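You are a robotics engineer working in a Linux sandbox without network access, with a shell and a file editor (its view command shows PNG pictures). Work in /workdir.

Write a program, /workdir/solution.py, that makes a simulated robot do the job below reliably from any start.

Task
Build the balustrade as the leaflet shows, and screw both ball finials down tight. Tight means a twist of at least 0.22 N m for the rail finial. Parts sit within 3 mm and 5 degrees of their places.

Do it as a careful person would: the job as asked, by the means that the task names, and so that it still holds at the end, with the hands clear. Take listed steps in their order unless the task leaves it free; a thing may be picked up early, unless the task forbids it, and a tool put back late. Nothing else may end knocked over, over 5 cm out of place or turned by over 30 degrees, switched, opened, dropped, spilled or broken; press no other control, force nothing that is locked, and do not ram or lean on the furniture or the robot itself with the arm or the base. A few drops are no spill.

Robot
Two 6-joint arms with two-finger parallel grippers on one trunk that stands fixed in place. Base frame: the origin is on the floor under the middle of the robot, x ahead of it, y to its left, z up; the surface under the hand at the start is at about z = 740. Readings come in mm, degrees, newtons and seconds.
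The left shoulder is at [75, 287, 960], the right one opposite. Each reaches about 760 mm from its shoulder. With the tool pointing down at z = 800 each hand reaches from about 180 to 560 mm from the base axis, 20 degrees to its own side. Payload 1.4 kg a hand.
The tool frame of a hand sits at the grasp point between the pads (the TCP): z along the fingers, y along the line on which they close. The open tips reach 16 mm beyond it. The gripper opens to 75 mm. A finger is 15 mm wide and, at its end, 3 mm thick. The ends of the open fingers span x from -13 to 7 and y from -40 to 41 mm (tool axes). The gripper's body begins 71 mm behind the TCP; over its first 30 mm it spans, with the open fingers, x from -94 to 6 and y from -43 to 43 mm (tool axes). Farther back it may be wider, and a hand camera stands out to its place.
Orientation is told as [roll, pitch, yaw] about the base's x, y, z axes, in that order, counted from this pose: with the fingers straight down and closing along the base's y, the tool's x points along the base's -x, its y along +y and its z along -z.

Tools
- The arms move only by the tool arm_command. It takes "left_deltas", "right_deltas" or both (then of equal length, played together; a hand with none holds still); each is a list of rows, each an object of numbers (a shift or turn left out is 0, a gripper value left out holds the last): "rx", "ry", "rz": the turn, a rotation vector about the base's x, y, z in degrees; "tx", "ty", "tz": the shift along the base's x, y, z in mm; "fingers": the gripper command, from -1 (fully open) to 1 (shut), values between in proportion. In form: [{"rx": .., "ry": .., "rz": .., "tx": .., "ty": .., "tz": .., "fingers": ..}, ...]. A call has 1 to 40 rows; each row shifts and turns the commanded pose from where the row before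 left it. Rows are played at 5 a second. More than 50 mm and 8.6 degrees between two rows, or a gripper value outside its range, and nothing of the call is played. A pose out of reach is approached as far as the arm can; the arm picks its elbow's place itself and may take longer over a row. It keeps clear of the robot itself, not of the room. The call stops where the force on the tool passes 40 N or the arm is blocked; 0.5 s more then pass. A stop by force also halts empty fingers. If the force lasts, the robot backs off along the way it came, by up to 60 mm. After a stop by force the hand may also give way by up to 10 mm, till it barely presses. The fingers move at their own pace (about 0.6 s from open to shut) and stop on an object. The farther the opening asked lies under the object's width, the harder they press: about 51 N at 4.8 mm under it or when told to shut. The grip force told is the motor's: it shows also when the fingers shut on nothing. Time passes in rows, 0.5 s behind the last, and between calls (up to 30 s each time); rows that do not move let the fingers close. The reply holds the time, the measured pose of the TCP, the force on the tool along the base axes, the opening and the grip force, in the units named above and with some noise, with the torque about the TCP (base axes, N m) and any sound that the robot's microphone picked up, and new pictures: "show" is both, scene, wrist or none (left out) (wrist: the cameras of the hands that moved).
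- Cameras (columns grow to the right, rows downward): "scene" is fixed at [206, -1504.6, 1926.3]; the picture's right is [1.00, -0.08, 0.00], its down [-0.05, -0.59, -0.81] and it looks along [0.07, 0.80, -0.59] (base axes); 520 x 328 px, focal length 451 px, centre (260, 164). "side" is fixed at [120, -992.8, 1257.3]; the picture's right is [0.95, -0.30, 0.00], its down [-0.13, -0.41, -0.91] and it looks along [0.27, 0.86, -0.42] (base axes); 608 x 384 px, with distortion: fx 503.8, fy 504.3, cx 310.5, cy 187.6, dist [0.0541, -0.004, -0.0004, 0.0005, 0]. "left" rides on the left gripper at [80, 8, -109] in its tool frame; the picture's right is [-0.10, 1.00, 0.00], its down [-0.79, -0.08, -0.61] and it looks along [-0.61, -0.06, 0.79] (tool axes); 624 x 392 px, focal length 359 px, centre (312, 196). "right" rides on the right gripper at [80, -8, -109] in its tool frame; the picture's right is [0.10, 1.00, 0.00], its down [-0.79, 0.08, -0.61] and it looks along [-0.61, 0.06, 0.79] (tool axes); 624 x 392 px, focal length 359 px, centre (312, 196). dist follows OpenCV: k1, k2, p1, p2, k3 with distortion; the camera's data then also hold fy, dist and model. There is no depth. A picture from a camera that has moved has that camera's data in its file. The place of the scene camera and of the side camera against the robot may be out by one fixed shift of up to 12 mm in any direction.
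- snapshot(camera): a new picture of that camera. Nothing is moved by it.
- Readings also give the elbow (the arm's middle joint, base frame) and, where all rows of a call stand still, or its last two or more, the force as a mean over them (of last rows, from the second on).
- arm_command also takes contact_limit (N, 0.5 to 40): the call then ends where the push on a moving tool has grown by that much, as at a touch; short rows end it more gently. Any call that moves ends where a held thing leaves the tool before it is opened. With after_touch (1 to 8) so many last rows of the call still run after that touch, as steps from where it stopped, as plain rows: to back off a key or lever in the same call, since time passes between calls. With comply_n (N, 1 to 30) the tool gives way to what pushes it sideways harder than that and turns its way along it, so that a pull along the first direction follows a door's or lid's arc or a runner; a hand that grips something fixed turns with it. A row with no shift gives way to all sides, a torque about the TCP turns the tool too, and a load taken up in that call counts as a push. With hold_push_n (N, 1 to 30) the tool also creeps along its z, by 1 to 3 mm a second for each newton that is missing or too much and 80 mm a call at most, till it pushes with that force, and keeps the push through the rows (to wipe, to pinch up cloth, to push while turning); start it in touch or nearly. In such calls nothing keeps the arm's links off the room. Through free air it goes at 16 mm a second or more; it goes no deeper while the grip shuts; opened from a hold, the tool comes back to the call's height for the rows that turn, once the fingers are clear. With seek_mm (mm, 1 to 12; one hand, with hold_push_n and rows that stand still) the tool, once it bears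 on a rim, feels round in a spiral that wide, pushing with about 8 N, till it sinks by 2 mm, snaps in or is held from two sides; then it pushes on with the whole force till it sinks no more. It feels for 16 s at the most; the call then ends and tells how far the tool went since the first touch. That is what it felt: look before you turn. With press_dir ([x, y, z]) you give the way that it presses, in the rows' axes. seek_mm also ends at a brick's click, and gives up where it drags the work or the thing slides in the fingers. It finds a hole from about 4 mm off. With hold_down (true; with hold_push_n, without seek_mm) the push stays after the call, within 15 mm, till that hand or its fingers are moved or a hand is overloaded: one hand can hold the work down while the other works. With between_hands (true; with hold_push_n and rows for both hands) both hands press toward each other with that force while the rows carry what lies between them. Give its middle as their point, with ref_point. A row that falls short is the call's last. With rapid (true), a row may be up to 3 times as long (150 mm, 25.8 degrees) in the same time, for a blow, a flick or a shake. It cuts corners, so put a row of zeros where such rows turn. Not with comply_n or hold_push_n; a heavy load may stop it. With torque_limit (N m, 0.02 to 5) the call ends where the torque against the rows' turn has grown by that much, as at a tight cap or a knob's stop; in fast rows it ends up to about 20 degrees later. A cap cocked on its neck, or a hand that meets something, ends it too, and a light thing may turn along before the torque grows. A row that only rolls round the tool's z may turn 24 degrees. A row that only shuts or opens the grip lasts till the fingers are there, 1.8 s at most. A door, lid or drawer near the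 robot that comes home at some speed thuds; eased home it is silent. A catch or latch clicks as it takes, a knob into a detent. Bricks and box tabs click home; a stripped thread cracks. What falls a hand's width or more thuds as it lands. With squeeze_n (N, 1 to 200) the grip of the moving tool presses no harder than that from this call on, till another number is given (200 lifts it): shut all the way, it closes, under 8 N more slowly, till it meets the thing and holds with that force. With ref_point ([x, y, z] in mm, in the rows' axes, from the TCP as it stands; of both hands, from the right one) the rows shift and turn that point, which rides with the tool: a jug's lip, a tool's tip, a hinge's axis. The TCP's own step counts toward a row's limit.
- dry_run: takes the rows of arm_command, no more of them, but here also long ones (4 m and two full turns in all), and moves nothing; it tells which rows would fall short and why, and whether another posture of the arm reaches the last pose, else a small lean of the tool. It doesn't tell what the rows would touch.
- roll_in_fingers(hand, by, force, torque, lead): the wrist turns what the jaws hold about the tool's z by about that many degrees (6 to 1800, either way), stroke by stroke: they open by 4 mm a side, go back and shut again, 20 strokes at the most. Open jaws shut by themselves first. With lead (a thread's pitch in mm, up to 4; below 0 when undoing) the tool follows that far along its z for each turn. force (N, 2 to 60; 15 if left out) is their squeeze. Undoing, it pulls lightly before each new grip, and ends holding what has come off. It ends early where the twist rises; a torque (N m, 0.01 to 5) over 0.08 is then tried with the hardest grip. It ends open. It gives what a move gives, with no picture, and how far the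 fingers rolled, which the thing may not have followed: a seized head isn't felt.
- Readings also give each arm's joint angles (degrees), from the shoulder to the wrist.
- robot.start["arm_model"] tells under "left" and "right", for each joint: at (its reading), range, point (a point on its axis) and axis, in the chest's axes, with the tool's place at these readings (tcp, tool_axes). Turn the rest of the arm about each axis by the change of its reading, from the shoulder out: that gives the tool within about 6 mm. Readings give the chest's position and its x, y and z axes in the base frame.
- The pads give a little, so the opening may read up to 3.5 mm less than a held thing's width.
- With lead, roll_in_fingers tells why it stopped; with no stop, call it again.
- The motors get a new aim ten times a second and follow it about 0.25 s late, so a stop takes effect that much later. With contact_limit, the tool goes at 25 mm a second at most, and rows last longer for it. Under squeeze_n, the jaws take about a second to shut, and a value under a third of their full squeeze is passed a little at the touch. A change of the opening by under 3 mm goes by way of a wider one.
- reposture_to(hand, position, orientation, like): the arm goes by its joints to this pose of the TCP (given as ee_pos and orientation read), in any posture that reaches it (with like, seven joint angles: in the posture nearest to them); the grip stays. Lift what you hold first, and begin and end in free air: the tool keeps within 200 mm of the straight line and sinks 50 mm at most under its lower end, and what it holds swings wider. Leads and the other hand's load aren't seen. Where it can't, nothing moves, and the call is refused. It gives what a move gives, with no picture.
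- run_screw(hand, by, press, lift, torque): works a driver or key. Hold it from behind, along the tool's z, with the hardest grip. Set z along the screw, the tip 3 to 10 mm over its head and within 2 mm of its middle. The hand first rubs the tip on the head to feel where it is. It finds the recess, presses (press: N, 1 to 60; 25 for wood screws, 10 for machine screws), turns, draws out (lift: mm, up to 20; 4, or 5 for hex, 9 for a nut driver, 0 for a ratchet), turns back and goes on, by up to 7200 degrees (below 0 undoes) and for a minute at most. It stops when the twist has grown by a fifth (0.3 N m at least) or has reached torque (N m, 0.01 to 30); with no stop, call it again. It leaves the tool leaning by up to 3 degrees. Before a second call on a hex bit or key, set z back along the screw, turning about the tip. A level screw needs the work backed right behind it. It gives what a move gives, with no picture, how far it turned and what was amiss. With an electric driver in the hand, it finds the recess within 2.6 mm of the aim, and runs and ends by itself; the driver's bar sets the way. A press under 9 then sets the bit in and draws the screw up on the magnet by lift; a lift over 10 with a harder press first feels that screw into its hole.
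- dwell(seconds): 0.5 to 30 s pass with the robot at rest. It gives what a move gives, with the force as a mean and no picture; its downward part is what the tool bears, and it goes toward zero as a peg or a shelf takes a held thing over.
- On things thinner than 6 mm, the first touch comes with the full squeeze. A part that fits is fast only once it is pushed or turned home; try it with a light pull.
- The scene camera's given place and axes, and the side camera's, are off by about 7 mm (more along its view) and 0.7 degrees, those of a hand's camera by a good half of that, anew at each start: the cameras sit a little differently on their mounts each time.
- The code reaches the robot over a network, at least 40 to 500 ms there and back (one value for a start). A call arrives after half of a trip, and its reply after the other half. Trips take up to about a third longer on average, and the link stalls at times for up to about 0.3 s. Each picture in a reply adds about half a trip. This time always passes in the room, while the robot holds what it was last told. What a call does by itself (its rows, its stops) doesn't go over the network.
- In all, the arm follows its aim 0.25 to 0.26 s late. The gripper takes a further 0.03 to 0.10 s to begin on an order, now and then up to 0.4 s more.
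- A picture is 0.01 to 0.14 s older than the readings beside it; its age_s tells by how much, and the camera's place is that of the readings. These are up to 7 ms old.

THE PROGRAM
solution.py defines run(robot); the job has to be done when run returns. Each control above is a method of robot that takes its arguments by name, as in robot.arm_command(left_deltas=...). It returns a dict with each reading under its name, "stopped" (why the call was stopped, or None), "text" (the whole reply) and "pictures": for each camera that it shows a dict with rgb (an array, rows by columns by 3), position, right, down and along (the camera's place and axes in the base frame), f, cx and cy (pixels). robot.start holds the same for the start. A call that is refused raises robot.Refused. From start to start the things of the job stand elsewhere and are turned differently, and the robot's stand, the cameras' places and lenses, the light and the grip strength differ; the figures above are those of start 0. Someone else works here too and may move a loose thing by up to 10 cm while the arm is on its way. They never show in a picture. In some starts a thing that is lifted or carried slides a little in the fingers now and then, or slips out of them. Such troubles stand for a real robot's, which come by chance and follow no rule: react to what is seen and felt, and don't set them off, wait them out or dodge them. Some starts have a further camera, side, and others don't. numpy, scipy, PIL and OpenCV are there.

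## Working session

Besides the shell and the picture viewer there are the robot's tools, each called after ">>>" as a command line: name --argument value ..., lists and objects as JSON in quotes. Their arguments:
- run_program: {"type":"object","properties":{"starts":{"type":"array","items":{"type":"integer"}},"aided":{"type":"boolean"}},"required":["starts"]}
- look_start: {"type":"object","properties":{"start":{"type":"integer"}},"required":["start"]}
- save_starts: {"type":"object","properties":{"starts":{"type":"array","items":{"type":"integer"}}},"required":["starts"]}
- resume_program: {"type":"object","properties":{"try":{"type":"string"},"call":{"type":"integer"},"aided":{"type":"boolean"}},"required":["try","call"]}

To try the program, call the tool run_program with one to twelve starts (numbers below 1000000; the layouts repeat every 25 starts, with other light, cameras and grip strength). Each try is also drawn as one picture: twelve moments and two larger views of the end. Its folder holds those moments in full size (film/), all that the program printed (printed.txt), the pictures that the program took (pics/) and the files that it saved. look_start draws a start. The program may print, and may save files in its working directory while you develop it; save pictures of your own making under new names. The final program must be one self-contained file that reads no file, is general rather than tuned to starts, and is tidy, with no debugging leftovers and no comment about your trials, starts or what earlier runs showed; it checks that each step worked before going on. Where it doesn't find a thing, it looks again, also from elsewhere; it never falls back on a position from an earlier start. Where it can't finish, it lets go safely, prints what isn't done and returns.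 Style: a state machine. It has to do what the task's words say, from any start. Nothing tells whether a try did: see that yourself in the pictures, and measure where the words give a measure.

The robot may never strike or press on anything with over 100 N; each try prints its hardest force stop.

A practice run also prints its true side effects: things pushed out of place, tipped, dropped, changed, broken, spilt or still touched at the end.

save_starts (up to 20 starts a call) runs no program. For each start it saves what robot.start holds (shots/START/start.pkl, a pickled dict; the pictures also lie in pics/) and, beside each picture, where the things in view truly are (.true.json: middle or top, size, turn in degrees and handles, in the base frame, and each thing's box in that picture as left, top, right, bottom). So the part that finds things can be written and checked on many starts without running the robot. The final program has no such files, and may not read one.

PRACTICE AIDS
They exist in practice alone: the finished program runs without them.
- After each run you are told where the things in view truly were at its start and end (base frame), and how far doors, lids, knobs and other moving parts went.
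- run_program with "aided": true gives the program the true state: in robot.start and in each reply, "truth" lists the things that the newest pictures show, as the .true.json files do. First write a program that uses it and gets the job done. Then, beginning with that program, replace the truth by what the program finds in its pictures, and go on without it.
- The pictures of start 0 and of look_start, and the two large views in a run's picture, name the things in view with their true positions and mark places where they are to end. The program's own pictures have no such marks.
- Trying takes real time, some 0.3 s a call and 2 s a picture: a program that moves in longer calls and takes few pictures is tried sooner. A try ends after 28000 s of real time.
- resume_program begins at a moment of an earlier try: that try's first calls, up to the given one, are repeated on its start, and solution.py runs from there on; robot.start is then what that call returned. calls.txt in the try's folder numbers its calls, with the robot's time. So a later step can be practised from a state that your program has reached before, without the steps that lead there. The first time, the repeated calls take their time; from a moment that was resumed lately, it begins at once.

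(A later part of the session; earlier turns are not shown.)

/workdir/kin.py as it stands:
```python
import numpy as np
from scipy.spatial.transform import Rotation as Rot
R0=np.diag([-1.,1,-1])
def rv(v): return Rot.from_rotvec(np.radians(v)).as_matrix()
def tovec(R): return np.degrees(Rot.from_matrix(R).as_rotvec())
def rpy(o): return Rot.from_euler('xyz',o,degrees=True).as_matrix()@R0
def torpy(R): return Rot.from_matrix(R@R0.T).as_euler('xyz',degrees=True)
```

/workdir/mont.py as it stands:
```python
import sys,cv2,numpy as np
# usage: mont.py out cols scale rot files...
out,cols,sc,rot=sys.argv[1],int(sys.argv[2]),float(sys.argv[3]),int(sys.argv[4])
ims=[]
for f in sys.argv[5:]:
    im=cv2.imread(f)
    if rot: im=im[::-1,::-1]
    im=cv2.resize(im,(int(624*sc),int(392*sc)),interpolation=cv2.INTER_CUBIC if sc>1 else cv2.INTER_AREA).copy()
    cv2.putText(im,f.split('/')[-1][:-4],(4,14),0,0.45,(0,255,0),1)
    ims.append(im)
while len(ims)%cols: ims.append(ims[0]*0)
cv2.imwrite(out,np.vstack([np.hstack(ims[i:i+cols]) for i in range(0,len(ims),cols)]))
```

View /workdir/v/a.png

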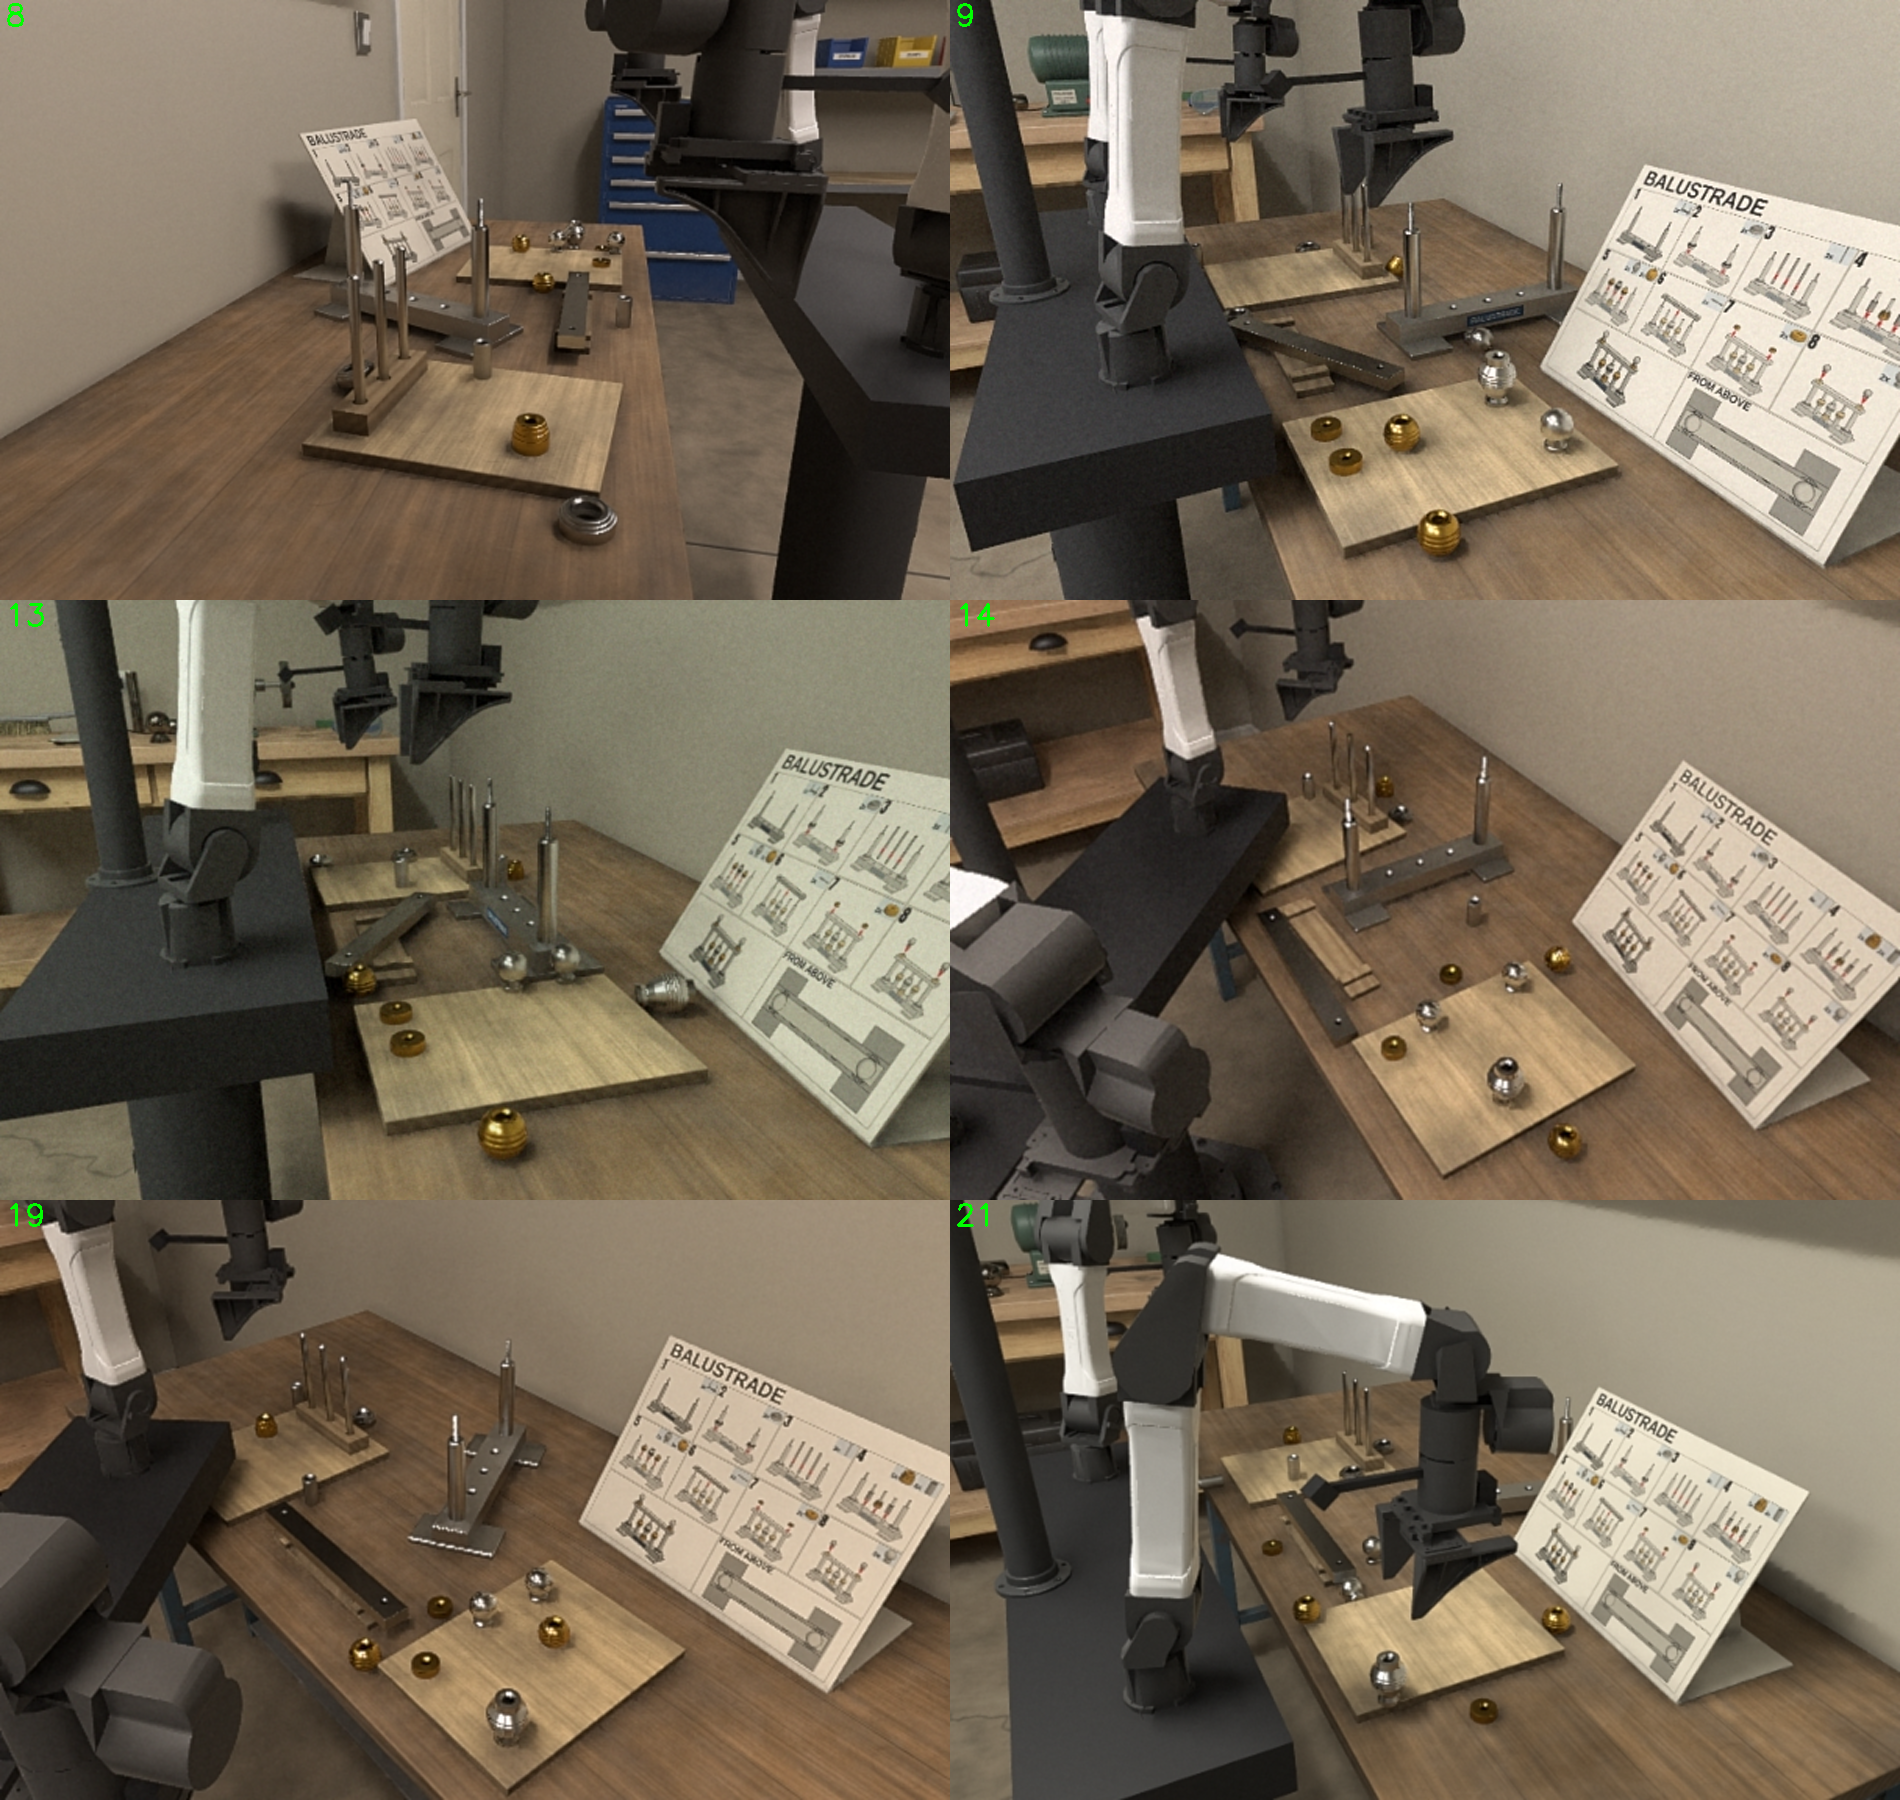

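```bash
cd /workdir; which gcc g++ cc clang tcc; python3 -m pip list 2>/dev/null | head -30; lscpu | grep -E "Model name|Flags" | cut -c1-900; cat > t4.py <<'E'
import pickle,numpy as np
from kin import *
np.set_printoptions(precision=2,suppress=True,linewidth=150)
for h in('left','right'):
  for s in range(0,4):
    st=pickle.load(open(f'shots/{s}/start.pkl','rb'))
    m=st['arm_model'][h]
    P=np.array(m['point']);A=np.array(m['axis']);q=np.array(m['at']);tcp=np.array(m['tcp']);T=np.array(m['tool_axes']).T
    # bring to home posture
    home=np.array([0,0,0,90,90,90,0.])
    for j in range(7):
        if j==2: continue
        R=rv(A[j]/np.linalg.norm(A[j])*(home[j]-q[j]))
        for k in range(j+1,7): P[k]=P[j]+R@(P[k]-P[j]);A[k]=R@A[k]
        tcp=P[j]+R@(tcp-P[j]);T=R@T
    print(h,s,P[[0,1,3,4,5,6]].ravel(),tcp,torpy(T))
    if s==0: print(A)
    print('   ',np.array(m['tcp'])+[0,0,960]-st[h+'_ee_pos'],st['chest position'])
E
python3 t4.py
```

```text
left 0 [ 60.   300.   -40.9   80.02 300.     0.    80.02 299.96 264.05 325.02 299.98 324.04 364.52 299.98 250.07 325.   300.01 214.73] [281.02 300.04  83.76] [-0.   -0.01 -0.  ]
[[ 0.  0. -1.]
 [ 0.  1.  0.]
 [ 0.  0.  0.]
 [ 0.  1. -0.]
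 [ 0.  1. -0.]
 [ 1. -0.  0.]
 [-0.  0.  1.]]
    [-0.1 -0.1  0. ] [0.1, -0.0, 960.1]
left 1 [ 60.   300.   -40.9   80.06 300.     0.    80.04 299.94 263.97 324.99 299.98 323.99 364.53 300.   250.03 324.99 299.95 214.69] [281.01 300.05  83.74] [ 0.   -0.01 -0.01]
    [ 0.1 -0.3  0. ] [-0.1, -0.1, 960.0]
left 2 [ 60.   300.   -40.9   79.97 300.    -0.    80.06 299.97 264.05 324.97 299.97 324.01 364.49 300.   250.   325.02 300.02 214.71] [280.97 299.99  83.69] [0.   0.01 0.  ]
    [ 0.2 -0.2 -0.1] [0.1, -0.1, 960.0]
left 3 [ 60.   300.   -40.9   79.96 299.96   0.    79.97 299.98 264.01 324.96 300.03 324.02 364.48 299.97 250.03 325.   299.96 214.72] [281.   300.02  83.77] [ 0.   -0.01  0.  ]
    [0.1 0.  0.1] [-0.2, -0.1, 960.1]
right 0 [  60.   -300.    -40.9    80.01 -299.93    0.     80.04 -299.98  264.04  325.06 -299.98  323.97  364.52 -299.96  249.97  325.06 -299.98  214.66] [ 281.05 -300.05   83.73] [-0.  0.  0.]
[[ 0.  0.  1.]
 [-0.  1.  0.]
 [ 0.  0.  0.]
 [-0.  1.  0.]
 [-0.  1.  0.]
 [-1. -0. -0.]
 [-0. -0. -1.]]
    [-0.1 -0.2  0.1] [0.1, -0.0, 960.1]
right 1 [  60.   -300.    -40.9    80.05 -299.95    0.     79.97 -299.95  264.02  325.04 -300.02  323.97  364.56 -300.    250.01  325.02 -299.94  214.67] [ 281.02 -299.95   83.72] [0. 0. 0.]
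    [-0.1  0.   0. ] [-0.1, -0.1, 960.0]
right 2 [  60.   -300.    -40.9    80.04 -299.99    0.     80.03 -299.93  263.98  325.   -299.9   324.02  364.52 -299.97  250.05  324.97 -299.94  214.71] [ 281.04 -299.95   83.74] [-0.   -0.    0.01]
    [ 0.1 -0.1  0. ] [0.1, -0.1, 960.0]
right 3 [  60.   -300.    -40.9    80.01 -300.      0.     80.06 -299.95  263.98  325.01 -299.96  323.93  364.53 -299.98  250.02  325.01 -300.04  214.73] [ 281.03 -299.98   83.65] [ 0. -0. -0.]
    [-0.1 -0.2 -0.1] [-0.2, -0.1, 960.1]which: no gcc in (/usr/local/sbin:/usr/local/bin:/usr/sbin:/usr/bin:/sbin:/bin)
which: no g++ in (/usr/local/sbin:/usr/local/bin:/usr/sbin:/usr/bin:/sbin:/bin)
which: no cc in (/usr/local/sbin:/usr/local/bin:/usr/sbin:/usr/bin:/sbin:/bin)
which: no clang in (/usr/local/sbin:/usr/local/bin:/usr/sbin:/usr/bin:/sbin:/bin)
which: no tcc in (/usr/local/sbin:/usr/local/bin:/usr/sbin:/usr/bin:/sbin:/bin)
bash: lscpu: command not found
```

>>> run_program --starts '[0,2]' --aided true

```text
start 0: the program ran to its end; ended at 426 s after 265 calls; force stops 0; side effects: none; picture: runs/004_start0/film.png
truly, at the start (base frame, mm): balustrade base middle [389.0, -48.0, 844.0], turned 93.0 degrees; post foot cover middle [319.0, 243.0, 764.0], turned 120.0 degrees; post foot cover middle [211.0, 284.0, 764.0], turned 46.0 degrees; plain baluster middle [454.0, 360.0, 837.0], turned -85.0 degrees; plain baluster middle [459.0, 300.0, 837.0], turned -85.0 degrees; plain baluster middle [464.0, 241.0, 837.0], turned -85.0 degrees; baluster sleeve middle [558.0, 90.0, 763.0], turned -71.0 degrees; baluster cup middle [313.0, 430.0, 755.0], turned -69.0 degrees; baluster sleeve middle [184.0, -18.0, 763.0], turned -103.0 degrees; baluster bead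 middle [522.0, -15.0, 756.0], turned -40.0 degrees; baluster bead middle [493.0, -277.0, 771.0], turned 75.0 degrees; slim urn middle [482.0, -354.0, 786.0], turned 59.0 degrees; top rail middle [258.0, -14.0, 771.0], turned -84.0 degrees; finial collar middle [240.0, -275.0, 761.0], turned -90.0 degrees; finial collar middle [240.0, -345.0, 761.0], turned -90.0 degrees; rail finial middle [367.0, -490.0, 763.0], turned -150.0 degrees
truly, at the end (base frame, mm): balustrade base middle [389.0, -48.0, 844.0], turned 93.0 degrees; post foot cover middle [319.0, 243.0, 764.0], turned 120.0 degrees; post foot cover middle [211.0, 284.0, 764.0], turned 46.0 degrees; plain baluster middle [454.0, 360.0, 837.0], turned -85.0 degrees; plain baluster middle [459.0, 300.0, 837.0], turned -85.0 degrees; plain baluster middle [464.0, 241.0, 837.0], turned -85.0 degrees; baluster sleeve middle [558.0, 90.0, 763.0], turned -71.0 degrees; baluster cup middle [313.0, 430.0, 755.0], turned -69.0 degrees; baluster sleeve middle [184.0, -18.0, 763.0], turned -103.0 degrees; baluster bead middle [522.0, -15.0, 756.0], turned -40.0 degrees; baluster bead middle [493.0, -277.0, 771.0], turned 75.0 degrees; slim urn middle [482.0, -354.0, 786.0], turned 59.0 degrees; top rail middle [258.0, -14.0, 771.0], turned -84.0 degrees; finial collar middle [240.0, -275.0, 761.0], turned -90.0 degrees; finial collar middle [240.0, -345.0, 761.0], turned -90.0 degrees; rail finial middle [367.0, -490.0, 763.0], turned -150.0 degrees
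6.66] [ 0.41  0.71 -1.25  1.33 -1.17  0.96]
right [ 61.15  30.77 -29.24 -18.07 -25.84  73.7 ] [-0.35 -0.87  0.54 -0.53  1.24 -1.2 ]
right [ 44.85 -18.05  22.47  -7.64 -20.66  21.07] [ 0.75  0.95 -1.07 -0.36 -0.64  0.93]
right [ 37.11  14.49 -11.45 -30.95  10.5   85.5 ] [ 0.59 -1.09  0.95  1.55 -0.9  -1.2 ]
right [ 67.66 -17.93  16.99 -25.01 -24.79  50.12] [-0.66  0.73 -0.89 -1.09  1.59  1.28]
right [ 50.74 -13.03  22.58 -22.72 -19.51  45.01] [ 0.06 -0.77 -0.88 -0.78 -0.49  1.39]
right [ 43.9   19.3  -20.68 -23.73 -22.45  90.3 ] [ 0.7  -0.6   0.28  0.53  0.95 -1.5 ]
right [ 12.69 -17.37  30.01 -11.08 -18.3   38.64] [ 0.81  0.57 -1.21 -0.02 -0.6   0.76]
right [ 30.93 -17.37  15.47 -12.09  -1.01  16.64] [-0.43  0.57  0.93  0.69 -0.49  1.16]
right [ 13.4    9.06  -0.41 -16.3   12.7  -55.5 ] [ 0.4  -1.06  1.11  0.9  -0.8   1.1 ]
right [ 65.76  19.63 -18.14 -12.87  -8.44 -34.63] [-0.06 -1.03  0.64 -0.53  1.24 -0.97]
right [ 47.95  18.18 -15.8  -23.24  12.92 -56.12] [ 0.25  0.52 -0.7   1.44 -1.02  1.32]
still [ 0.15  0.52 -0.7   1.34 -0.92  1.12]
still [ 0.15  0.52 -0.7   1.34 -0.82  1.12]
still [ 0.15  0.52 -0.7   1.34 -0.82  1.12]
0 48.5 48.3 | 0 49.0 48.5 | 0 49.5 48.8 | 0 50.0 49.4 | 0 50.5 49.8 | 0 51.0 50.3 | 0 50.5 50.2 | 0 50.0 50.0 | 0 49.5 49.9 | 0 49.0 49.5 | 0 48.5 48.9 | 0 48.0 48.4 | 0 47.5 48.1 | 0 47.0 47.6 | 0 46.5 47.1 | 
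1 18.7 18.7 | 1 19.2 18.7 | 1 19.7 18.7 | 1 20.2 19.1 | 1 20.7 19.4 | 1 21.2 19.7 | 1 20.7 19.8 | 1 20.2 19.8 | 1 19.7 19.8 | 1 19.2 19.7 | 1 18.7 19.7 | 1 18.2 19.7 | 1 17.7 19.6 | 1 17.2 19.0 | 1 16.7 18.4 | 
2 -15.3 -16.1 | 2 -14.8 -15.6 | 2 -14.3 -15.2 | 2 -13.8 -14.7 | 2 -13.3 -13.9 | 2 -12.8 -13.6 | 2 -13.3 -13.6 | 2 -13.8 -13.6 | 2 -14.3 -13.6 | 2 -14.8 -14.1 | 2 -15.3 -14.7 | 2 -15.8 -15.1 | 2 -16.3 -15.7 | 2 -16.8 -16.1 | 2 -17.3 -16.6 | 
3 -23.7 -22.8 | 3 -24.2 -23.2 | 3 -24.7 -23.5 | 3 -25.2 -23.9 | 3 -25.7 -24.3 | 3 -26.2 -25.1 | 3 -25.7 -25.2 | 3 -25.2 -25.2 | 3 -24.7 -25.1 | 3 -24.2 -25.1 | 3 -23.7 -24.9 | 3 -23.2 -24.2 | 3 -22.7 -23.6 | 3 -22.2 -23.5 | 3 -21.7 -22.9 | 
4 13.4 12.5 | 4 13.9 13.1 | 4 14.4 13.6 | 4 14.9 14.0 | 4 15.4 14.4 | 4 15.9 15.0 | 4 15.4 15.1 | 4 14.9 15.1 | 4 14.4 15.0 | 4 13.9 14.8 | 4 13.4 14.5 | 4 12.9 13.8 | 4 12.4 13.3 | 4 11.9 13.0 | 4 11.4 12.3 | 
5 -55.6 -55.6 | 5 -55.1 -55.6 | 5 -54.6 -55.5 | 5 -54.1 -55.1 | 5 -53.6 -54.6 | 5 -53.1 -54.5 | 5 -53.6 -54.5 | 5 -54.1 -54.5 | 5 -54.6 -54.5 | 5 -55.1 -54.6 | 5 -55.6 -54.6 | 5 -56.1 -55.0 | 5 -56.6 -55.4 | 5 -57.1 -55.9 | 5 -57.6 -56.4 |

start 2: the program ran to its end; ended at 409 s after 265 calls; force stops 0; side effects: none; picture: runs/004_start2/film.png
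truly, at the start (base frame, mm): balustrade base middle [515.0, -37.0, 844.0], turned -91.0 degrees; post foot cover middle [586.0, 258.0, 749.0], turned -110.0 degrees; post foot cover middle [386.0, 70.0, 749.0], turned -48.0 degrees; plain baluster middle [498.0, 355.0, 837.0], turned -88.0 degrees; plain baluster middle [500.0, 295.0, 837.0], turned -88.0 degrees; plain baluster middle [501.0, 235.0, 837.0], turned -88.0 degrees; baluster sleeve middle [578.0, 327.0, 763.0], turned 3.0 degrees; baluster cup middle [410.0, 273.0, 770.0], turned -93.0 degrees; baluster sleeve middle [315.0, 194.0, 778.0], turned 123.0 degrees; baluster bead middle [378.0, -191.0, 756.0], turned 163.0 degrees; baluster bead middle [578.0, -364.0, 756.0], turned -78.0 degrees; slim urn middle [371.0, -274.0, 786.0], turned 13.0 degrees; top rail middle [303.0, -28.0, 771.0], turned -89.0 degrees; finial collar middle [369.0, -50.0, 746.0], turned -81.0 degrees; finial collar middle [381.0, -134.0, 746.0], turned -89.0 degrees; rail finial middle [301.0, -364.0, 778.0], turned 162.0 degrees
truly, at the end (base frame, mm): balustrade base middle [515.0, -37.0, 844.0], turned -91.0 degrees; post foot cover middle [586.0, 258.0, 749.0], turned -110.0 degrees; post foot cover middle [386.0, 70.0, 749.0], turned -48.0 degrees; plain baluster middle [498.0, 355.0, 837.0], turned -88.0 degrees; plain baluster middle [500.0, 295.0, 837.0], turned -88.0 degrees; plain baluster middle [501.0, 235.0, 837.0], turned -88.0 degrees; baluster sleeve middle [578.0, 327.0, 763.0], turned 3.0 degrees; baluster cup middle [410.0, 273.0, 770.0], turned -93.0 degrees; baluster sleeve middle [315.0, 194.0, 778.0], turned 123.0 degrees; baluster bead middle [378.0, -191.0, 756.0], turned 163.0 degrees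; baluster bead middle [578.0, -364.0, 756.0], turned -78.0 degrees; slim urn middle [371.0, -274.0, 786.0], turned 13.0 degrees; top rail middle [303.0, -28.0, 771.0], turned -89.0 degrees; finial collar middle [369.0, -50.0, 746.0], turned -81.0 degrees; finial collar middle [381.0, -134.0, 746.0], turned -89.0 degrees; rail finial middle [301.0, -364.0, 778.0], turned 162.0 degrees
6.66] [ 0.11  0.61 -1.35  1.73 -1.37  0.86]
right [ 61.15  30.77 -29.24 -18.07 -25.84  73.7 ] [-0.05 -0.57 -0.16 -0.33  1.34 -1.1 ]
right [ 44.85 -18.05  22.47  -7.64 -20.66  21.07] [ 0.35  0.35 -0.87 -0.46 -0.94  1.13]
right [ 37.11  14.49 -11.45 -30.95  10.5   85.5 ] [ 0.49 -0.99  0.75  1.65 -1.2  -1.2 ]
right [ 67.66 -17.93  16.99 -25.01 -24.79  50.12] [-0.86  0.53 -1.29 -0.59  1.79  1.38]
right [ 50.74 -13.03  22.58 -22.72 -19.51  45.01] [-0.04 -0.77 -1.28 -0.38 -0.59  0.89]
right [ 43.9   19.3  -20.68 -23.73 -22.45  90.3 ] [ 0.1  -1.2   0.68  0.73  1.15 -0.7 ]
right [ 12.69 -17.37  30.01 -11.08 -18.3   38.64] [ 0.71  0.67 -0.81 -0.32 -0.9   0.56]
right [ 30.93 -17.37  15.47 -12.09  -1.01  16.64] [-0.33  0.57  1.03  0.49 -0.79  0.66]
right [ 13.4    9.06  -0.41 -16.3   12.7  -55.5 ] [ 0.2  -0.86  0.71  0.9  -1.    0.8 ]
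right [ 65.76  19.63 -18.14 -12.87  -8.44 -34.63] [-0.26 -1.33  1.34 -1.03  1.44 -0.57]
right [ 47.95  18.18 -15.8  -23.24  12.92 -56.12] [ 0.15  0.02 -0.6   1.14 -1.12  0.92]
still [ 0.15  0.02 -0.6   1.14 -0.82  0.62]
still [ 0.15  0.02 -0.6   1.14 -0.82  0.62]
still [ 0.15  0.02 -0.6   1.14 -0.82  0.62]
0 48.5 48.2 | 0 49.0 48.5 | 0 49.5 49.2 | 0 50.0 49.5 | 0 50.5 50.2 | 0 51.0 50.7 | 0 50.5 50.5 | 0 50.0 50.3 | 0 49.5 49.9 | 0 49.0 49.3 | 0 48.5 48.9 | 0 48.0 48.4 | 0 47.5 47.8 | 0 47.0 47.4 | 0 46.5 46.8 | 
1 18.7 18.2 | 1 19.2 18.2 | 1 19.7 18.2 | 1 20.2 18.9 | 1 20.7 19.2 | 1 21.2 19.4 | 1 20.7 19.4 | 1 20.2 19.4 | 1 19.7 19.4 | 1 19.2 19.4 | 1 18.7 19.4 | 1 18.2 19.4 | 1 17.7 19.3 | 1 17.2 18.8 | 1 16.7 18.6 | 
2 -15.3 -15.9 | 2 -14.8 -15.8 | 2 -14.3 -15.7 | 2 -13.8 -14.7 | 2 -13.3 -13.9 | 2 -12.8 -13.6 | 2 -13.3 -13.6 | 2 -13.8 -13.7 | 2 -14.3 -13.7 | 2 -14.8 -14.7 | 2 -15.3 -14.7 | 2 -15.8 -15.8 | 2 -16.3 -16.1 | 2 -16.8 -16.2 | 2 -17.3 -16.9 | 
3 -23.7 -22.9 | 3 -24.2 -23.1 | 3 -24.7 -23.2 | 3 -25.2 -24.0 | 3 -25.7 -24.2 | 3 -26.2 -25.0 | 3 -25.7 -25.1 | 3 -25.2 -25.0 | 3 -24.7 -25.0 | 3 -24.2 -25.0 | 3 -23.7 -24.3 | 3 -23.2 -24.2 | 3 -22.7 -23.2 | 3 -22.2 -22.9 | 3 -21.7 -22.3 | 
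4 13.4 12.4 | 4 13.9 12.8 | 4 14.4 13.2 | 4 14.9 13.8 | 4 15.4 14.2 | 4 15.9 14.7 | 4 15.4 14.7 | 4 14.9 14.7 | 4 14.4 14.6 | 4 13.9 14.6 | 4 13.4 14.6 | 4 12.9 13.9 | 4 12.4 13.2 | 4 11.9 13.0 | 4 11.4 12.3 | 
5 -55.6 -55.8 | 5 -55.1 -55.8 | 5 -54.6 -55.5 | 5 -54.1 -55.1 | 5 -53.6 -54.5 | 5 -53.1 -53.7 | 5 -53.6 -53.6 | 5 -54.1 -53.7 | 5 -54.6 -53.8 | 5 -55.1 -54.3 | 5 -55.6 -54.9 | 5 -56.1 -55.6 | 5 -56.6 -55.8 | 5 -57.1 -56.3 | 5 -57.6 -56.9 |
```

```bash
cd /workdir; cat /tmp/load.txt; ls runs runs/*start2
```

```text
0.05 0.04 0.01 2/125 1401
0.04 0.03 0.01 1/125 1403
0.03 0.03 0.00 1/133 1421
0.02 0.03 0.00 1/133 1423
0.02 0.03 0.00 2/133 1425
0.01 0.03 0.00 2/133 1427
0.01 0.02 0.00 2/133 1429
0.01 0.02 0.00 1/133 1431
runs:
003_start0
004_start0
004_start2

runs/004_start2:
calls.txt
film
film.png
log.pkl
pics
printed.txt
solution.py
```

```bash
cd /workdir; head -8 runs/004_start2/printed.txt | cut -c1-600; grep '!!' runs/004_start*/printed.txt | head; ls runs/004_start2/pics | wc -l; python3 mont.py v/a.png 3 1 1 $(ls runs/004_start2/pics/*_left.png | sed -n '2,7p') $(ls runs/004_start2/pics/*_right.png | sed -n '2,7p')
```

```text
/workdir/runs/004_start2
left hand would fall short: row 1 (row 1: joint 4 at its end (1 is at the shoulder); short by 751.0 mm and 0.0 degrees; no clear posture reaches the last pose from here)
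left [-32.49   1.67  -3.98  -7.88 -13.78  83.59] [ 0.69 -0.67 -1.22 -0.32  0.68 -1.49]
left [-21.21   8.58   6.16 -40.06   2.39 -67.07] [-0.29 -0.68 -1.46  1.56 -0.89  0.97]
left [ -3.8    8.25   0.33 -16.61  15.63 -58.35] [-0.1  -0.45  0.97 -0.69 -1.03 -0.85]
left [-38.84 -18.48  24.23 -23.62  16.62  90.85] [ 0.54  0.28 -0.63  0.72 -0.92 -1.35]
left [-52.69 -13.26  13.2  -28.01  -0.82  81.35] [ 0.09 -0.84  1.3   1.11  0.92  0.75]
left [-49.07 -25.49  34.35 -26.2   18.18 -54.8 ] [-0.43  0.79 -0.95 -0.9  -0.88  1.  ]
152
```

View /workdir/v/a.png

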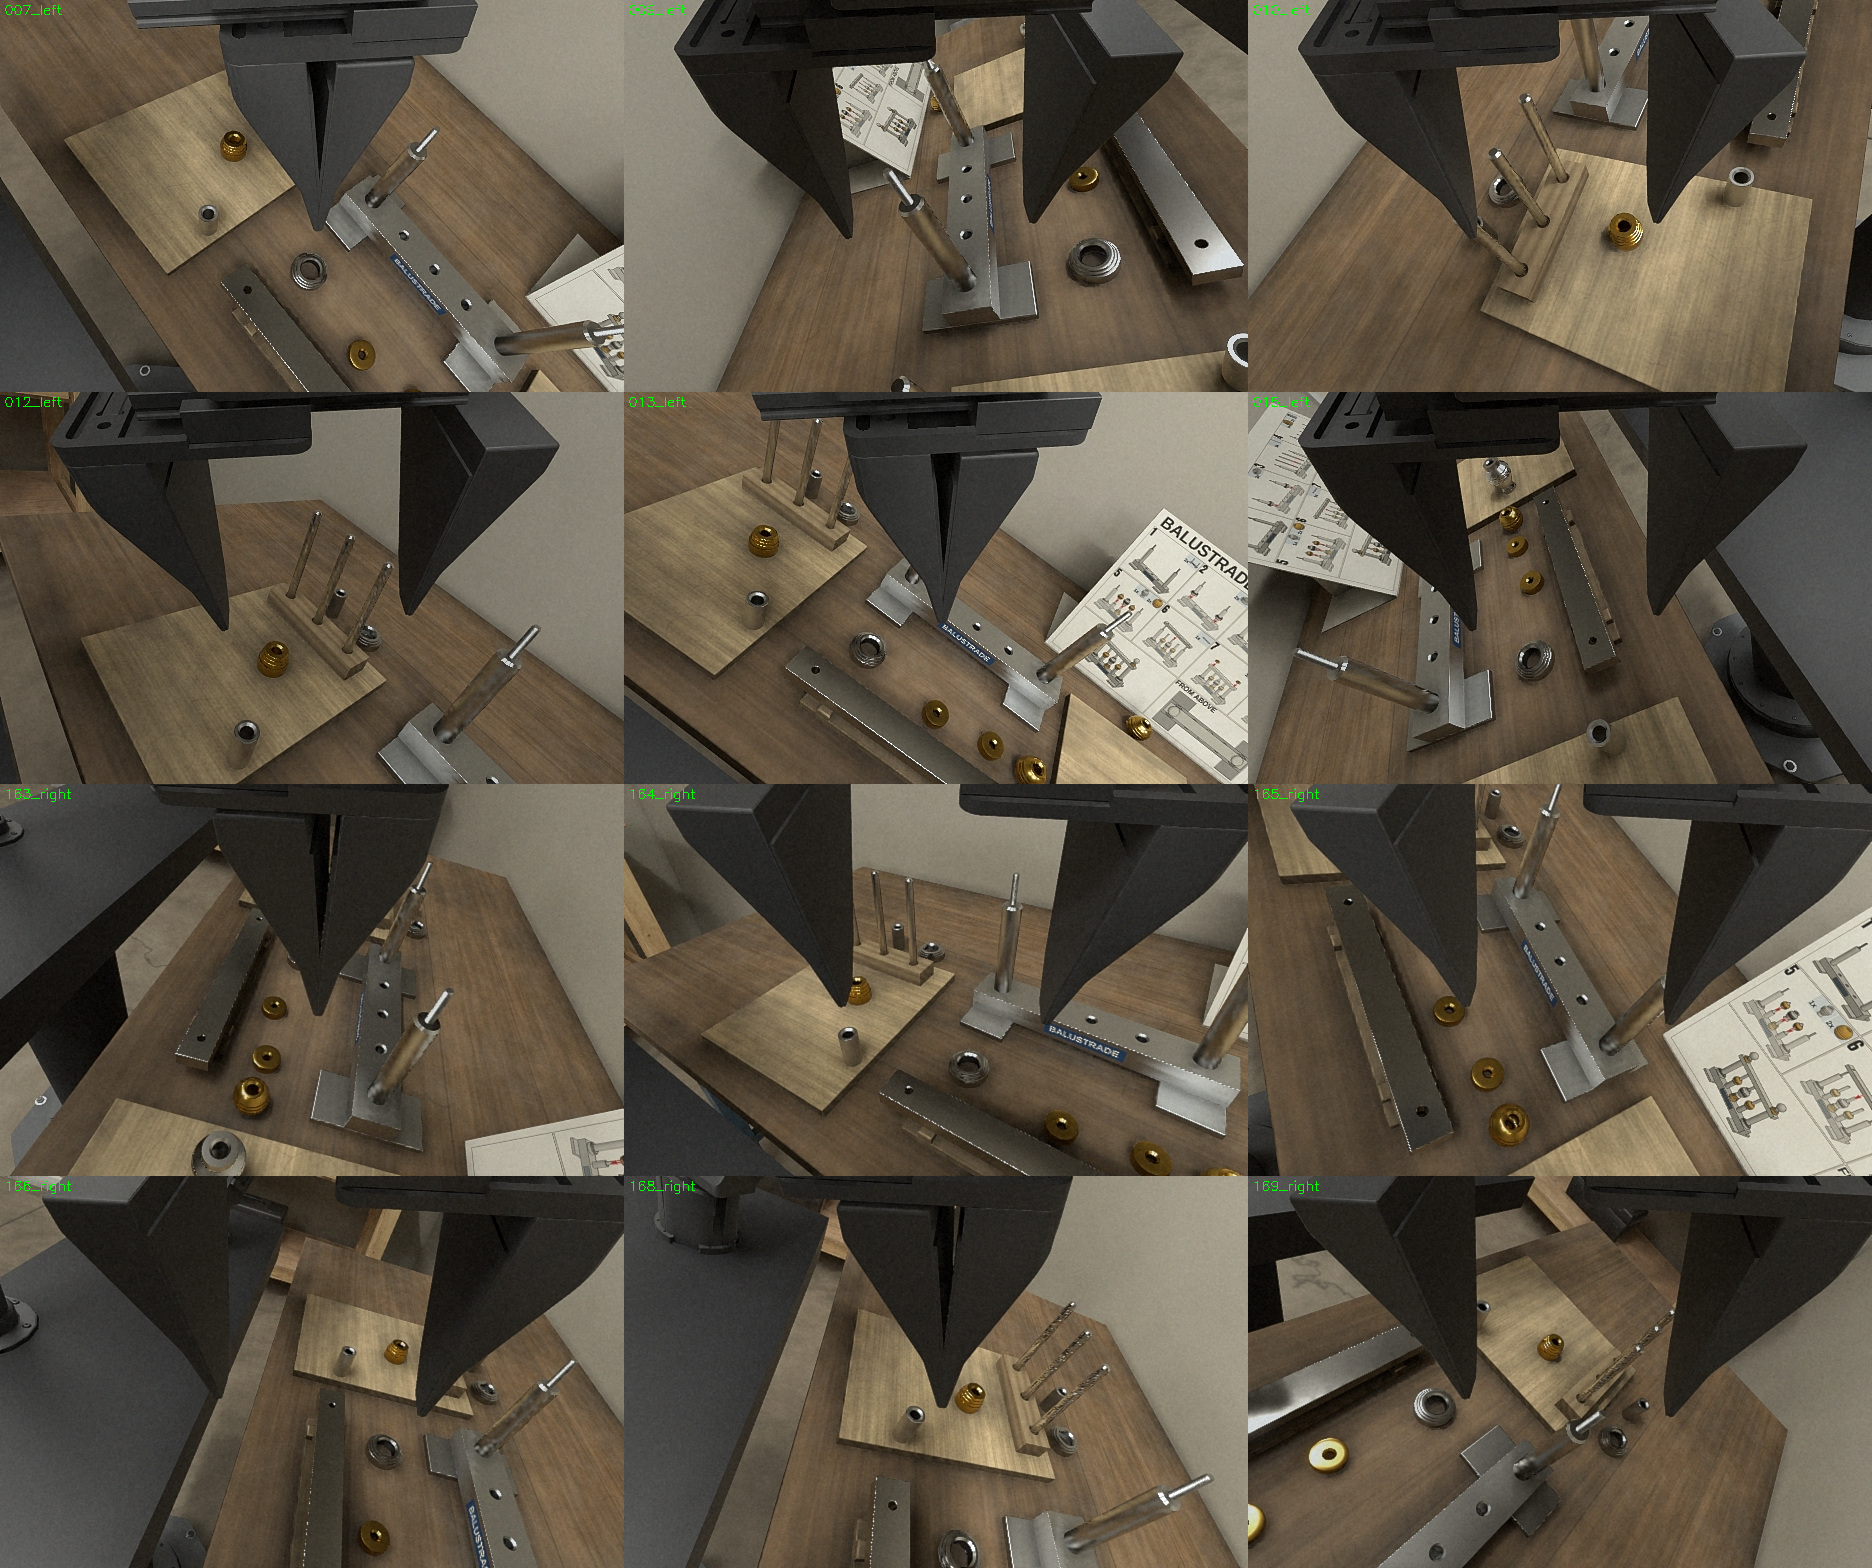

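```bash
cd /workdir; ls -la --time-style=full-iso runs/004_start0 runs/004_start2 | cut -c25-; ls -la --time-style=full-iso runs/004_start0/pics | sed -n '4p;20p;150p'| cut -c25-;  ls -la --time-style=full-iso runs/004_start2/pics | sed -n '4p;20p;150p'| cut -c25-; df -h . | tail -1; python3 -c "
import pickle
L=pickle.load(open('runs/004_start2/log.pkl','rb'))
print(L[1][2].keys()); print(L[7][2].keys()); print(L[7][2]['truth'][:2]); print({k:v for k,v in L[6][2]['pictures']['left'].items() if k!='rgb'})"
```

```text
     4096 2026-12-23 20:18:05.197012995 +0000 .
     4096 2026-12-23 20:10:59.964995059 +0000 ..
     6216 1970-01-01 00:00:00.000000000 +0000 calls.txt
     4096 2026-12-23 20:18:05.177012994 +0000 film
  1457097 1970-01-01 00:00:00.000000000 +0000 film.png
 56787821 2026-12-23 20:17:50.473012374 +0000 log.pkl
     4096 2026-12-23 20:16:47.853985080 +0000 pics
     9434 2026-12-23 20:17:47.275666942 +0000 printed.txt
     4950 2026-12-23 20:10:59.589536712 +0000 solution.py



     4096 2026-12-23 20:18:03.645012929 +0000 .
     4096 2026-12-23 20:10:59.964995059 +0000 ..
     6214 1970-01-01 00:00:00.000000000 +0000 calls.txt
     4096 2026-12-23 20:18:03.625012928 +0000 film
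  1582969 1970-01-01 00:00:00.000000000 +0000 film.png
 56786819 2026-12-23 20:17:47.417012245 +0000 log.pkl
     4096 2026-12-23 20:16:45.134070975 +0000 pics
     9434 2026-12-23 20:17:43.061012061 +0000 printed.txt
     4950 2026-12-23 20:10:59.967885133 +0000 solution.py
    197 1970-01-01 00:00:00.000000000 +0000 000_left.json
    195 1970-01-01 00:00:00.000000000 +0000 014_left.json
    198 1970-01-01 00:00:00.000000000 +0000 202_right.json
    194 1970-01-01 00:00:00.000000000 +0000 000_left.json
    195 1970-01-01 00:00:00.000000000 +0000 013_left.json
    198 1970-01-01 00:00:00.000000000 +0000 202_right.json
/dev/vda        252G  1.8G   80G   3% /
dict_keys(['stopped', 'text', 'left hand would fall short', 'truth', 'pictures'])
dict_keys(['stopped', 'text', 'clock', 'left_ee_pos', 'left_orientation', 'left_ft_force', 'left_moment', 'left_finger_gap', 'left_finger_force', 'left_joint angles', 'left_elbow', 'right_ee_pos', 'right_orientation', 'right_ft_force', 'right_moment', 'right_finger_gap', 'right_finger_force', 'right_joint angles', 'right_elbow', "left joints allow a turn about the tool's z of", 'chest position', 'chest axes', 'truth', 'pictures'])
[{'name': 'balustrade base', 'centre': [515.0, -37.0, 844.0], 'size': [316.0, 130.0, 209.0], 'yaw': -91.0, 'tilt': 0, 'foot_top_z': [740.0, 949.0]}, {'name': 'post foot cover', 'centre': [586.0, 258.0, 749.0], 'size': [50.0, 50.0, 18.0], 'yaw': -110.0, 'tilt': 0, 'foot_top_z': [740.0, 758.0]}]
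{'position': array([ 213.4,   49.7, 1197.3]), 'right': array([-0.6787,  0.6873, -0.2591]), 'down': array([0.5436, 0.7072, 0.452 ]), 'along': array([ 0.4939,  0.166 , -0.8536]), 'f': 359.4, 'cx': 312.0, 'cy': 196.0, 'age_s': 0.087}
```

```bash
cd /workdir; cat > ba0.py <<'E'
import pickle,numpy as np,cv2,sys,time
from kin import *
from scipy.sparse import lil_matrix,coo_matrix
from scipy.optimize import least_squares
np.set_printoptions(precision=2,suppress=True,linewidth=170)
F=359.4;C=np.array([311.5,195.5])
def load(run):
    V=[]
    for n,k,r in pickle.load(open(run+'/log.pkl','rb')):
        for h,p in (r.get('pictures') or {}).items():
            if h in('left','right') and h+'_ee_pos' in r:
                V.append(dict(h=h,rgb=p['rgb'],c=np.array(p['position']),R=Rot.from_matrix(np.c_[p['right'],p['down'],p['along']]).as_matrix(),a=canon(h,r[h+'_joint angles']),p=np.array(r[h+'_ee_pos']),T=rpy(r[h+'_orientation']),gap=r[h+'_finger_gap'],cmd=k.get('cmd'),truth=r.get('truth')))
    return V
def proj(c,R,X):
    d=(X-c)@R
    return d[...,:2]/d[...,2:]*F+C
def rays(R,u): return np.c_[(u-C)/F,np.ones(len(u))]@R.T
def onplane(c,R,u,z):
    d=rays(R,u);return c+d*((z-c[2])/d[:,2])[:,None]
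if __name__=='__main__':
    run=sys.argv[1];V=load(run)
    # static mask per hand/gap
    for h in('left','right'):
        for op in(0,1):
            S=[v for v in V if v['h']==h and (v['gap']>30)==op]
            g=np.array([v['rgb'].astype('f') for v in S]);ch=np.abs(g[...,0]-g[...,2])/(g.sum(-1)+10)
            m=(np.median(ch,0)<0.05)&(np.median(g.mean(-1),0)<95)
            m=cv2.dilate(cv2.morphologyEx(m.astype('B'),cv2.MORPH_OPEN,np.ones((3,3))),np.ones((13,13)))
            for v in S: v['mask']=(1-m)*255
    sift=cv2.SIFT_create(2500,contrastThreshold=0.008,edgeThreshold=15)
    for v in V:
        # rectified view
        S=1.0;O=np.array([50.,-650]);M=np.array([[S,0,O[0]],[0,S,O[1]],[0,0,745.]])-np.outer(v['c'],[0,0,1])
        H=np.array([[F,0,C[0]],[0,F,C[1]],[0,0,1]])@v['R'].T@M
        g=cv2.cvtColor(v['rgb'],cv2.COLOR_RGB2GRAY)
        w=cv2.warpPerspective(g,H,(800,1300),flags=cv2.WARP_INVERSE_MAP|cv2.INTER_CUBIC,borderMode=cv2.BORDER_REPLICATE)
        m=cv2.erode(cv2.warpPerspective(v['mask'],H,(800,1300),flags=cv2.WARP_INVERSE_MAP|cv2.INTER_NEAREST),np.ones((7,7)))
        yy,xx=np.mgrid[:1300,:800];m[(H[2,0]*xx+H[2,1]*yy+H[2,2])<50]=0
        k=sift.detect(w,m)
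        for x in k: x.angle=0
        k=list({(x.pt,x.size):x for x in k}.values())
        k,d=sift.compute(w,k)
        q=np.array([x.pt for x in k]);u=np.c_[q,np.ones(len(q))]@H.T
        v['u']=u[:,:2]/u[:,2:];v['d']=d;v['q']=q
    M=[]
    for i in range(len(V)):
        for j in range(i):
            a,b=V[i],V[j]
            D=(a['d']**2).sum(1)[:,None]+(b['d']**2).sum(1)-2*a['d']@b['d'].T
            far=(abs(a['q'][:,None,0]-b['q'][:,0])>80)|(abs(a['q'][:,None,1]-b['q'][:,1])>80)
            D[far]=1e9
            k=D.argmin(1);d1=D[np.arange(len(k)),k];mut=D.argmin(0)[k]==np.arange(len(k));D[np.arange(len(k)),k]=1e9;d2=D.min(1)
            ok=np.flatnonzero(mut&(d1<0.6*d2)&(d1<1e8))
            if len(ok)<15: continue
            H,inl=cv2.findHomography(a['q'][ok],b['q'][k[ok]],cv2.RANSAC,1.5)
            if H is None or inl.sum()<15: continue
            ok=ok[inl.ravel()>0];M.append((i,j,a['u'][ok],b['u'][k[ok]]))
    print(len(V),len(M),np.median([len(m[2]) for m in M]))
    pickle.dump(M,open(run+'/M.pkl','wb'))
E
time python3 ba0.py runs/004_start2; time python3 ba0.py runs/004_start0
```

```text
74 1054 31.0
74 1253 37.0
real	1m50.296s
user	3m24.952s
sys	0m1.721s

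real	2m16.354s
user	4m15.431s
sys	0m1.869s
```

```bash
cd /workdir; cat > ba1.py <<'E'
from ba0 import *
from scipy.sparse.csgraph import connected_components
import scipy.sparse as sp
def skew(v):
    S=np.zeros(v.shape+(3,));S[...,0,1]=-v[...,2];S[...,0,2]=v[...,1];S[...,1,2]=-v[...,0];return S-np.swapaxes(S,-1,-2)
run=sys.argv[1];V=load(run);M=pickle.load(open(run+'/M.pkl','rb'))
ids={};E=[]
for i,j,ua,ub in M:
    for x,y in zip(ua,ub):
        E.append((ids.setdefault((i,*x),len(ids)),ids.setdefault((j,*y),len(ids))))
E=np.array(E);n,lab=connected_components(coo_matrix((np.ones(len(E)),E.T),(len(ids),)*2),directed=False)
K=np.array(list(ids));vi=K[:,0].astype(int);U=K[:,1:]
cnt=np.bincount(lab);keep=cnt[lab]>=3;vi,U,lab=vi[keep],U[keep],np.unique(lab[keep],return_inverse=True)[1];n=lab.max()+1
c=np.array([v['c'] for v in V]);R=np.array([v['R'] for v in V]);c0=c.copy();R00=R.copy()
X=np.zeros((n,3));P=np.array([onplane(c[i],R[i],u[None],745)[0] for i,u in zip(vi,U)]);np.add.at(X,lab,P);X/=np.bincount(lab)[:,None]
N=len(V)
for it in range(40):
    d=np.einsum('ni,nij->nj',X[lab]-c[vi],R[vi]);r=d[:,:2]/d[:,2:]*F+C-U
    Jd=np.zeros((len(r),2,3));Jd[:,0,0]=Jd[:,1,1]=F/d[:,2];Jd[:,:,2]=-F*d[:,:2]/d[:,2:]**2
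    JX=Jd@R[vi].transpose(0,2,1);Jc=np.concatenate([-JX,JX@skew(X[lab]-c[vi])],2)
    sg=max(0.5,20*0.7**it);w=1/np.sqrt(1+(r**2).sum(1)/sg**2)
    rows=np.arange(2*len(r)).reshape(-1,2,1)
    A=sp.csr_matrix(((Jc*w[:,None,None]).ravel(),(np.broadcast_to(rows,Jc.shape).ravel(),np.broadcast_to(vi[:,None,None]*6+np.arange(6),Jc.shape).ravel())),(2*len(r),6*N))
    B=sp.csr_matrix(((JX*w[:,None,None]).ravel(),(np.broadcast_to(rows,JX.shape).ravel(),np.broadcast_to(lab[:,None,None]*3+np.arange(3),JX.shape).ravel())),(2*len(r),3*n))
    rr=(r*w[:,None]).ravel()
    pz=1/(3 if it<10 else 60)**2
    Hp=np.zeros((n,3,3));np.add.at(Hp,lab,np.einsum('nki,nkj,n->nij',JX,JX,w*w));Hp+=np.eye(3)*1e-4;Hp[:,2,2]+=pz
    gp=B.T@rr;gp[2::3]+=pz*(X[:,2]-745)
    Hi=sp.bsr_matrix((np.linalg.inv(Hp),np.arange(n),np.arange(n+1)),(3*n,3*n)).tocsr();W=A.T@B
    pr=np.tile([1/30**2]*3+[1/0.3**2]*3,N);e0=np.c_[c-c0,np.radians(tovec(R@R00.transpose(0,2,1)))].ravel()
    S=(A.T@A-W@Hi@W.T).toarray()+np.diag(pr);g=A.T@rr+pr*e0-W@(Hi@gp)
    dc=-np.linalg.solve(S,g);dX=-Hi@(gp+W.T@dc);dc=dc.reshape(N,6)
    c+=dc[:,:3];R=rv(np.degrees(dc[:,3:]))@R;X+=dX.reshape(n,3)
print(n,len(r),np.median(np.linalg.norm(r,axis=1)),np.bincount(vi,minlength=N))
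# level on the table plane
ok=np.ones(n,bool);Aa=np.c_[X[:,:2],np.ones(n)]
for th in(20,10,5,3,2,1.5):
    pl=np.linalg.lstsq(Aa[ok],X[ok,2],rcond=None)[0];e=X[:,2]-Aa@pl;ok=abs(e-np.percentile(e,30))<th
print(pl,np.histogram(e,np.arange(-4,22,1))[0])
pickle.dump(dict(c=c,R=R,X=X,pl=pl,ok=ok,n=np.bincount(vi,minlength=N),sd=np.sqrt(np.diag(np.linalg.inv(S))).reshape(N,6)),open(run+'/BA.pkl','wb'))
E
time python3 ba1.py runs/004_start2; time python3 ba1.py runs/004_start0
```

```text
3402 22272 0.24595827681419571 [440 357 334 109 356 312 390 192 222 213 262 186 401 220 466 209 212 323 240 299 276 298 351 433 364 298 317 240 330 162 315 203 286 257 223 176 362 281  94 354 417 236
 257 249 365 370 108 259 261 309 170 372 209 391 208 208 426 453 299 369 327 469 355 352 440 345 227 268 350 315 378 426 318 403]
[ -0.11   0.01 782.51] [ 61  57 147 656 822 147  62  36  42  36  28  24  31  29  28  22  30  24  18  15  20  17  16  19  17]
3738 26419 0.2880373473847113 [316 416 506 200 486 381 379 321 326  51 394 285 601 143 583 445 282 281 332 445 481 165  97 609 535 494 437 289 142 310 505 346 227 371 400  34 489 489 259 455 454 440
 383 320 417 257 248 245 263 344 188 392 276 405 113 244 411 456 286 465 319 389 259 514 446 400 283 358 400 260 480 435 486 476]
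[ -0.09   0.04 767.56] [128 137 274 300 318 278 333 286 283 147  85  50  15  13   7   8  10   5   5  11   7  10   9  11   9]
real	0m3.217s
user	0m3.274s
sys	0m0.129s

real	0m3.664s
user	0m3.847s
sys	0m0.104s
```

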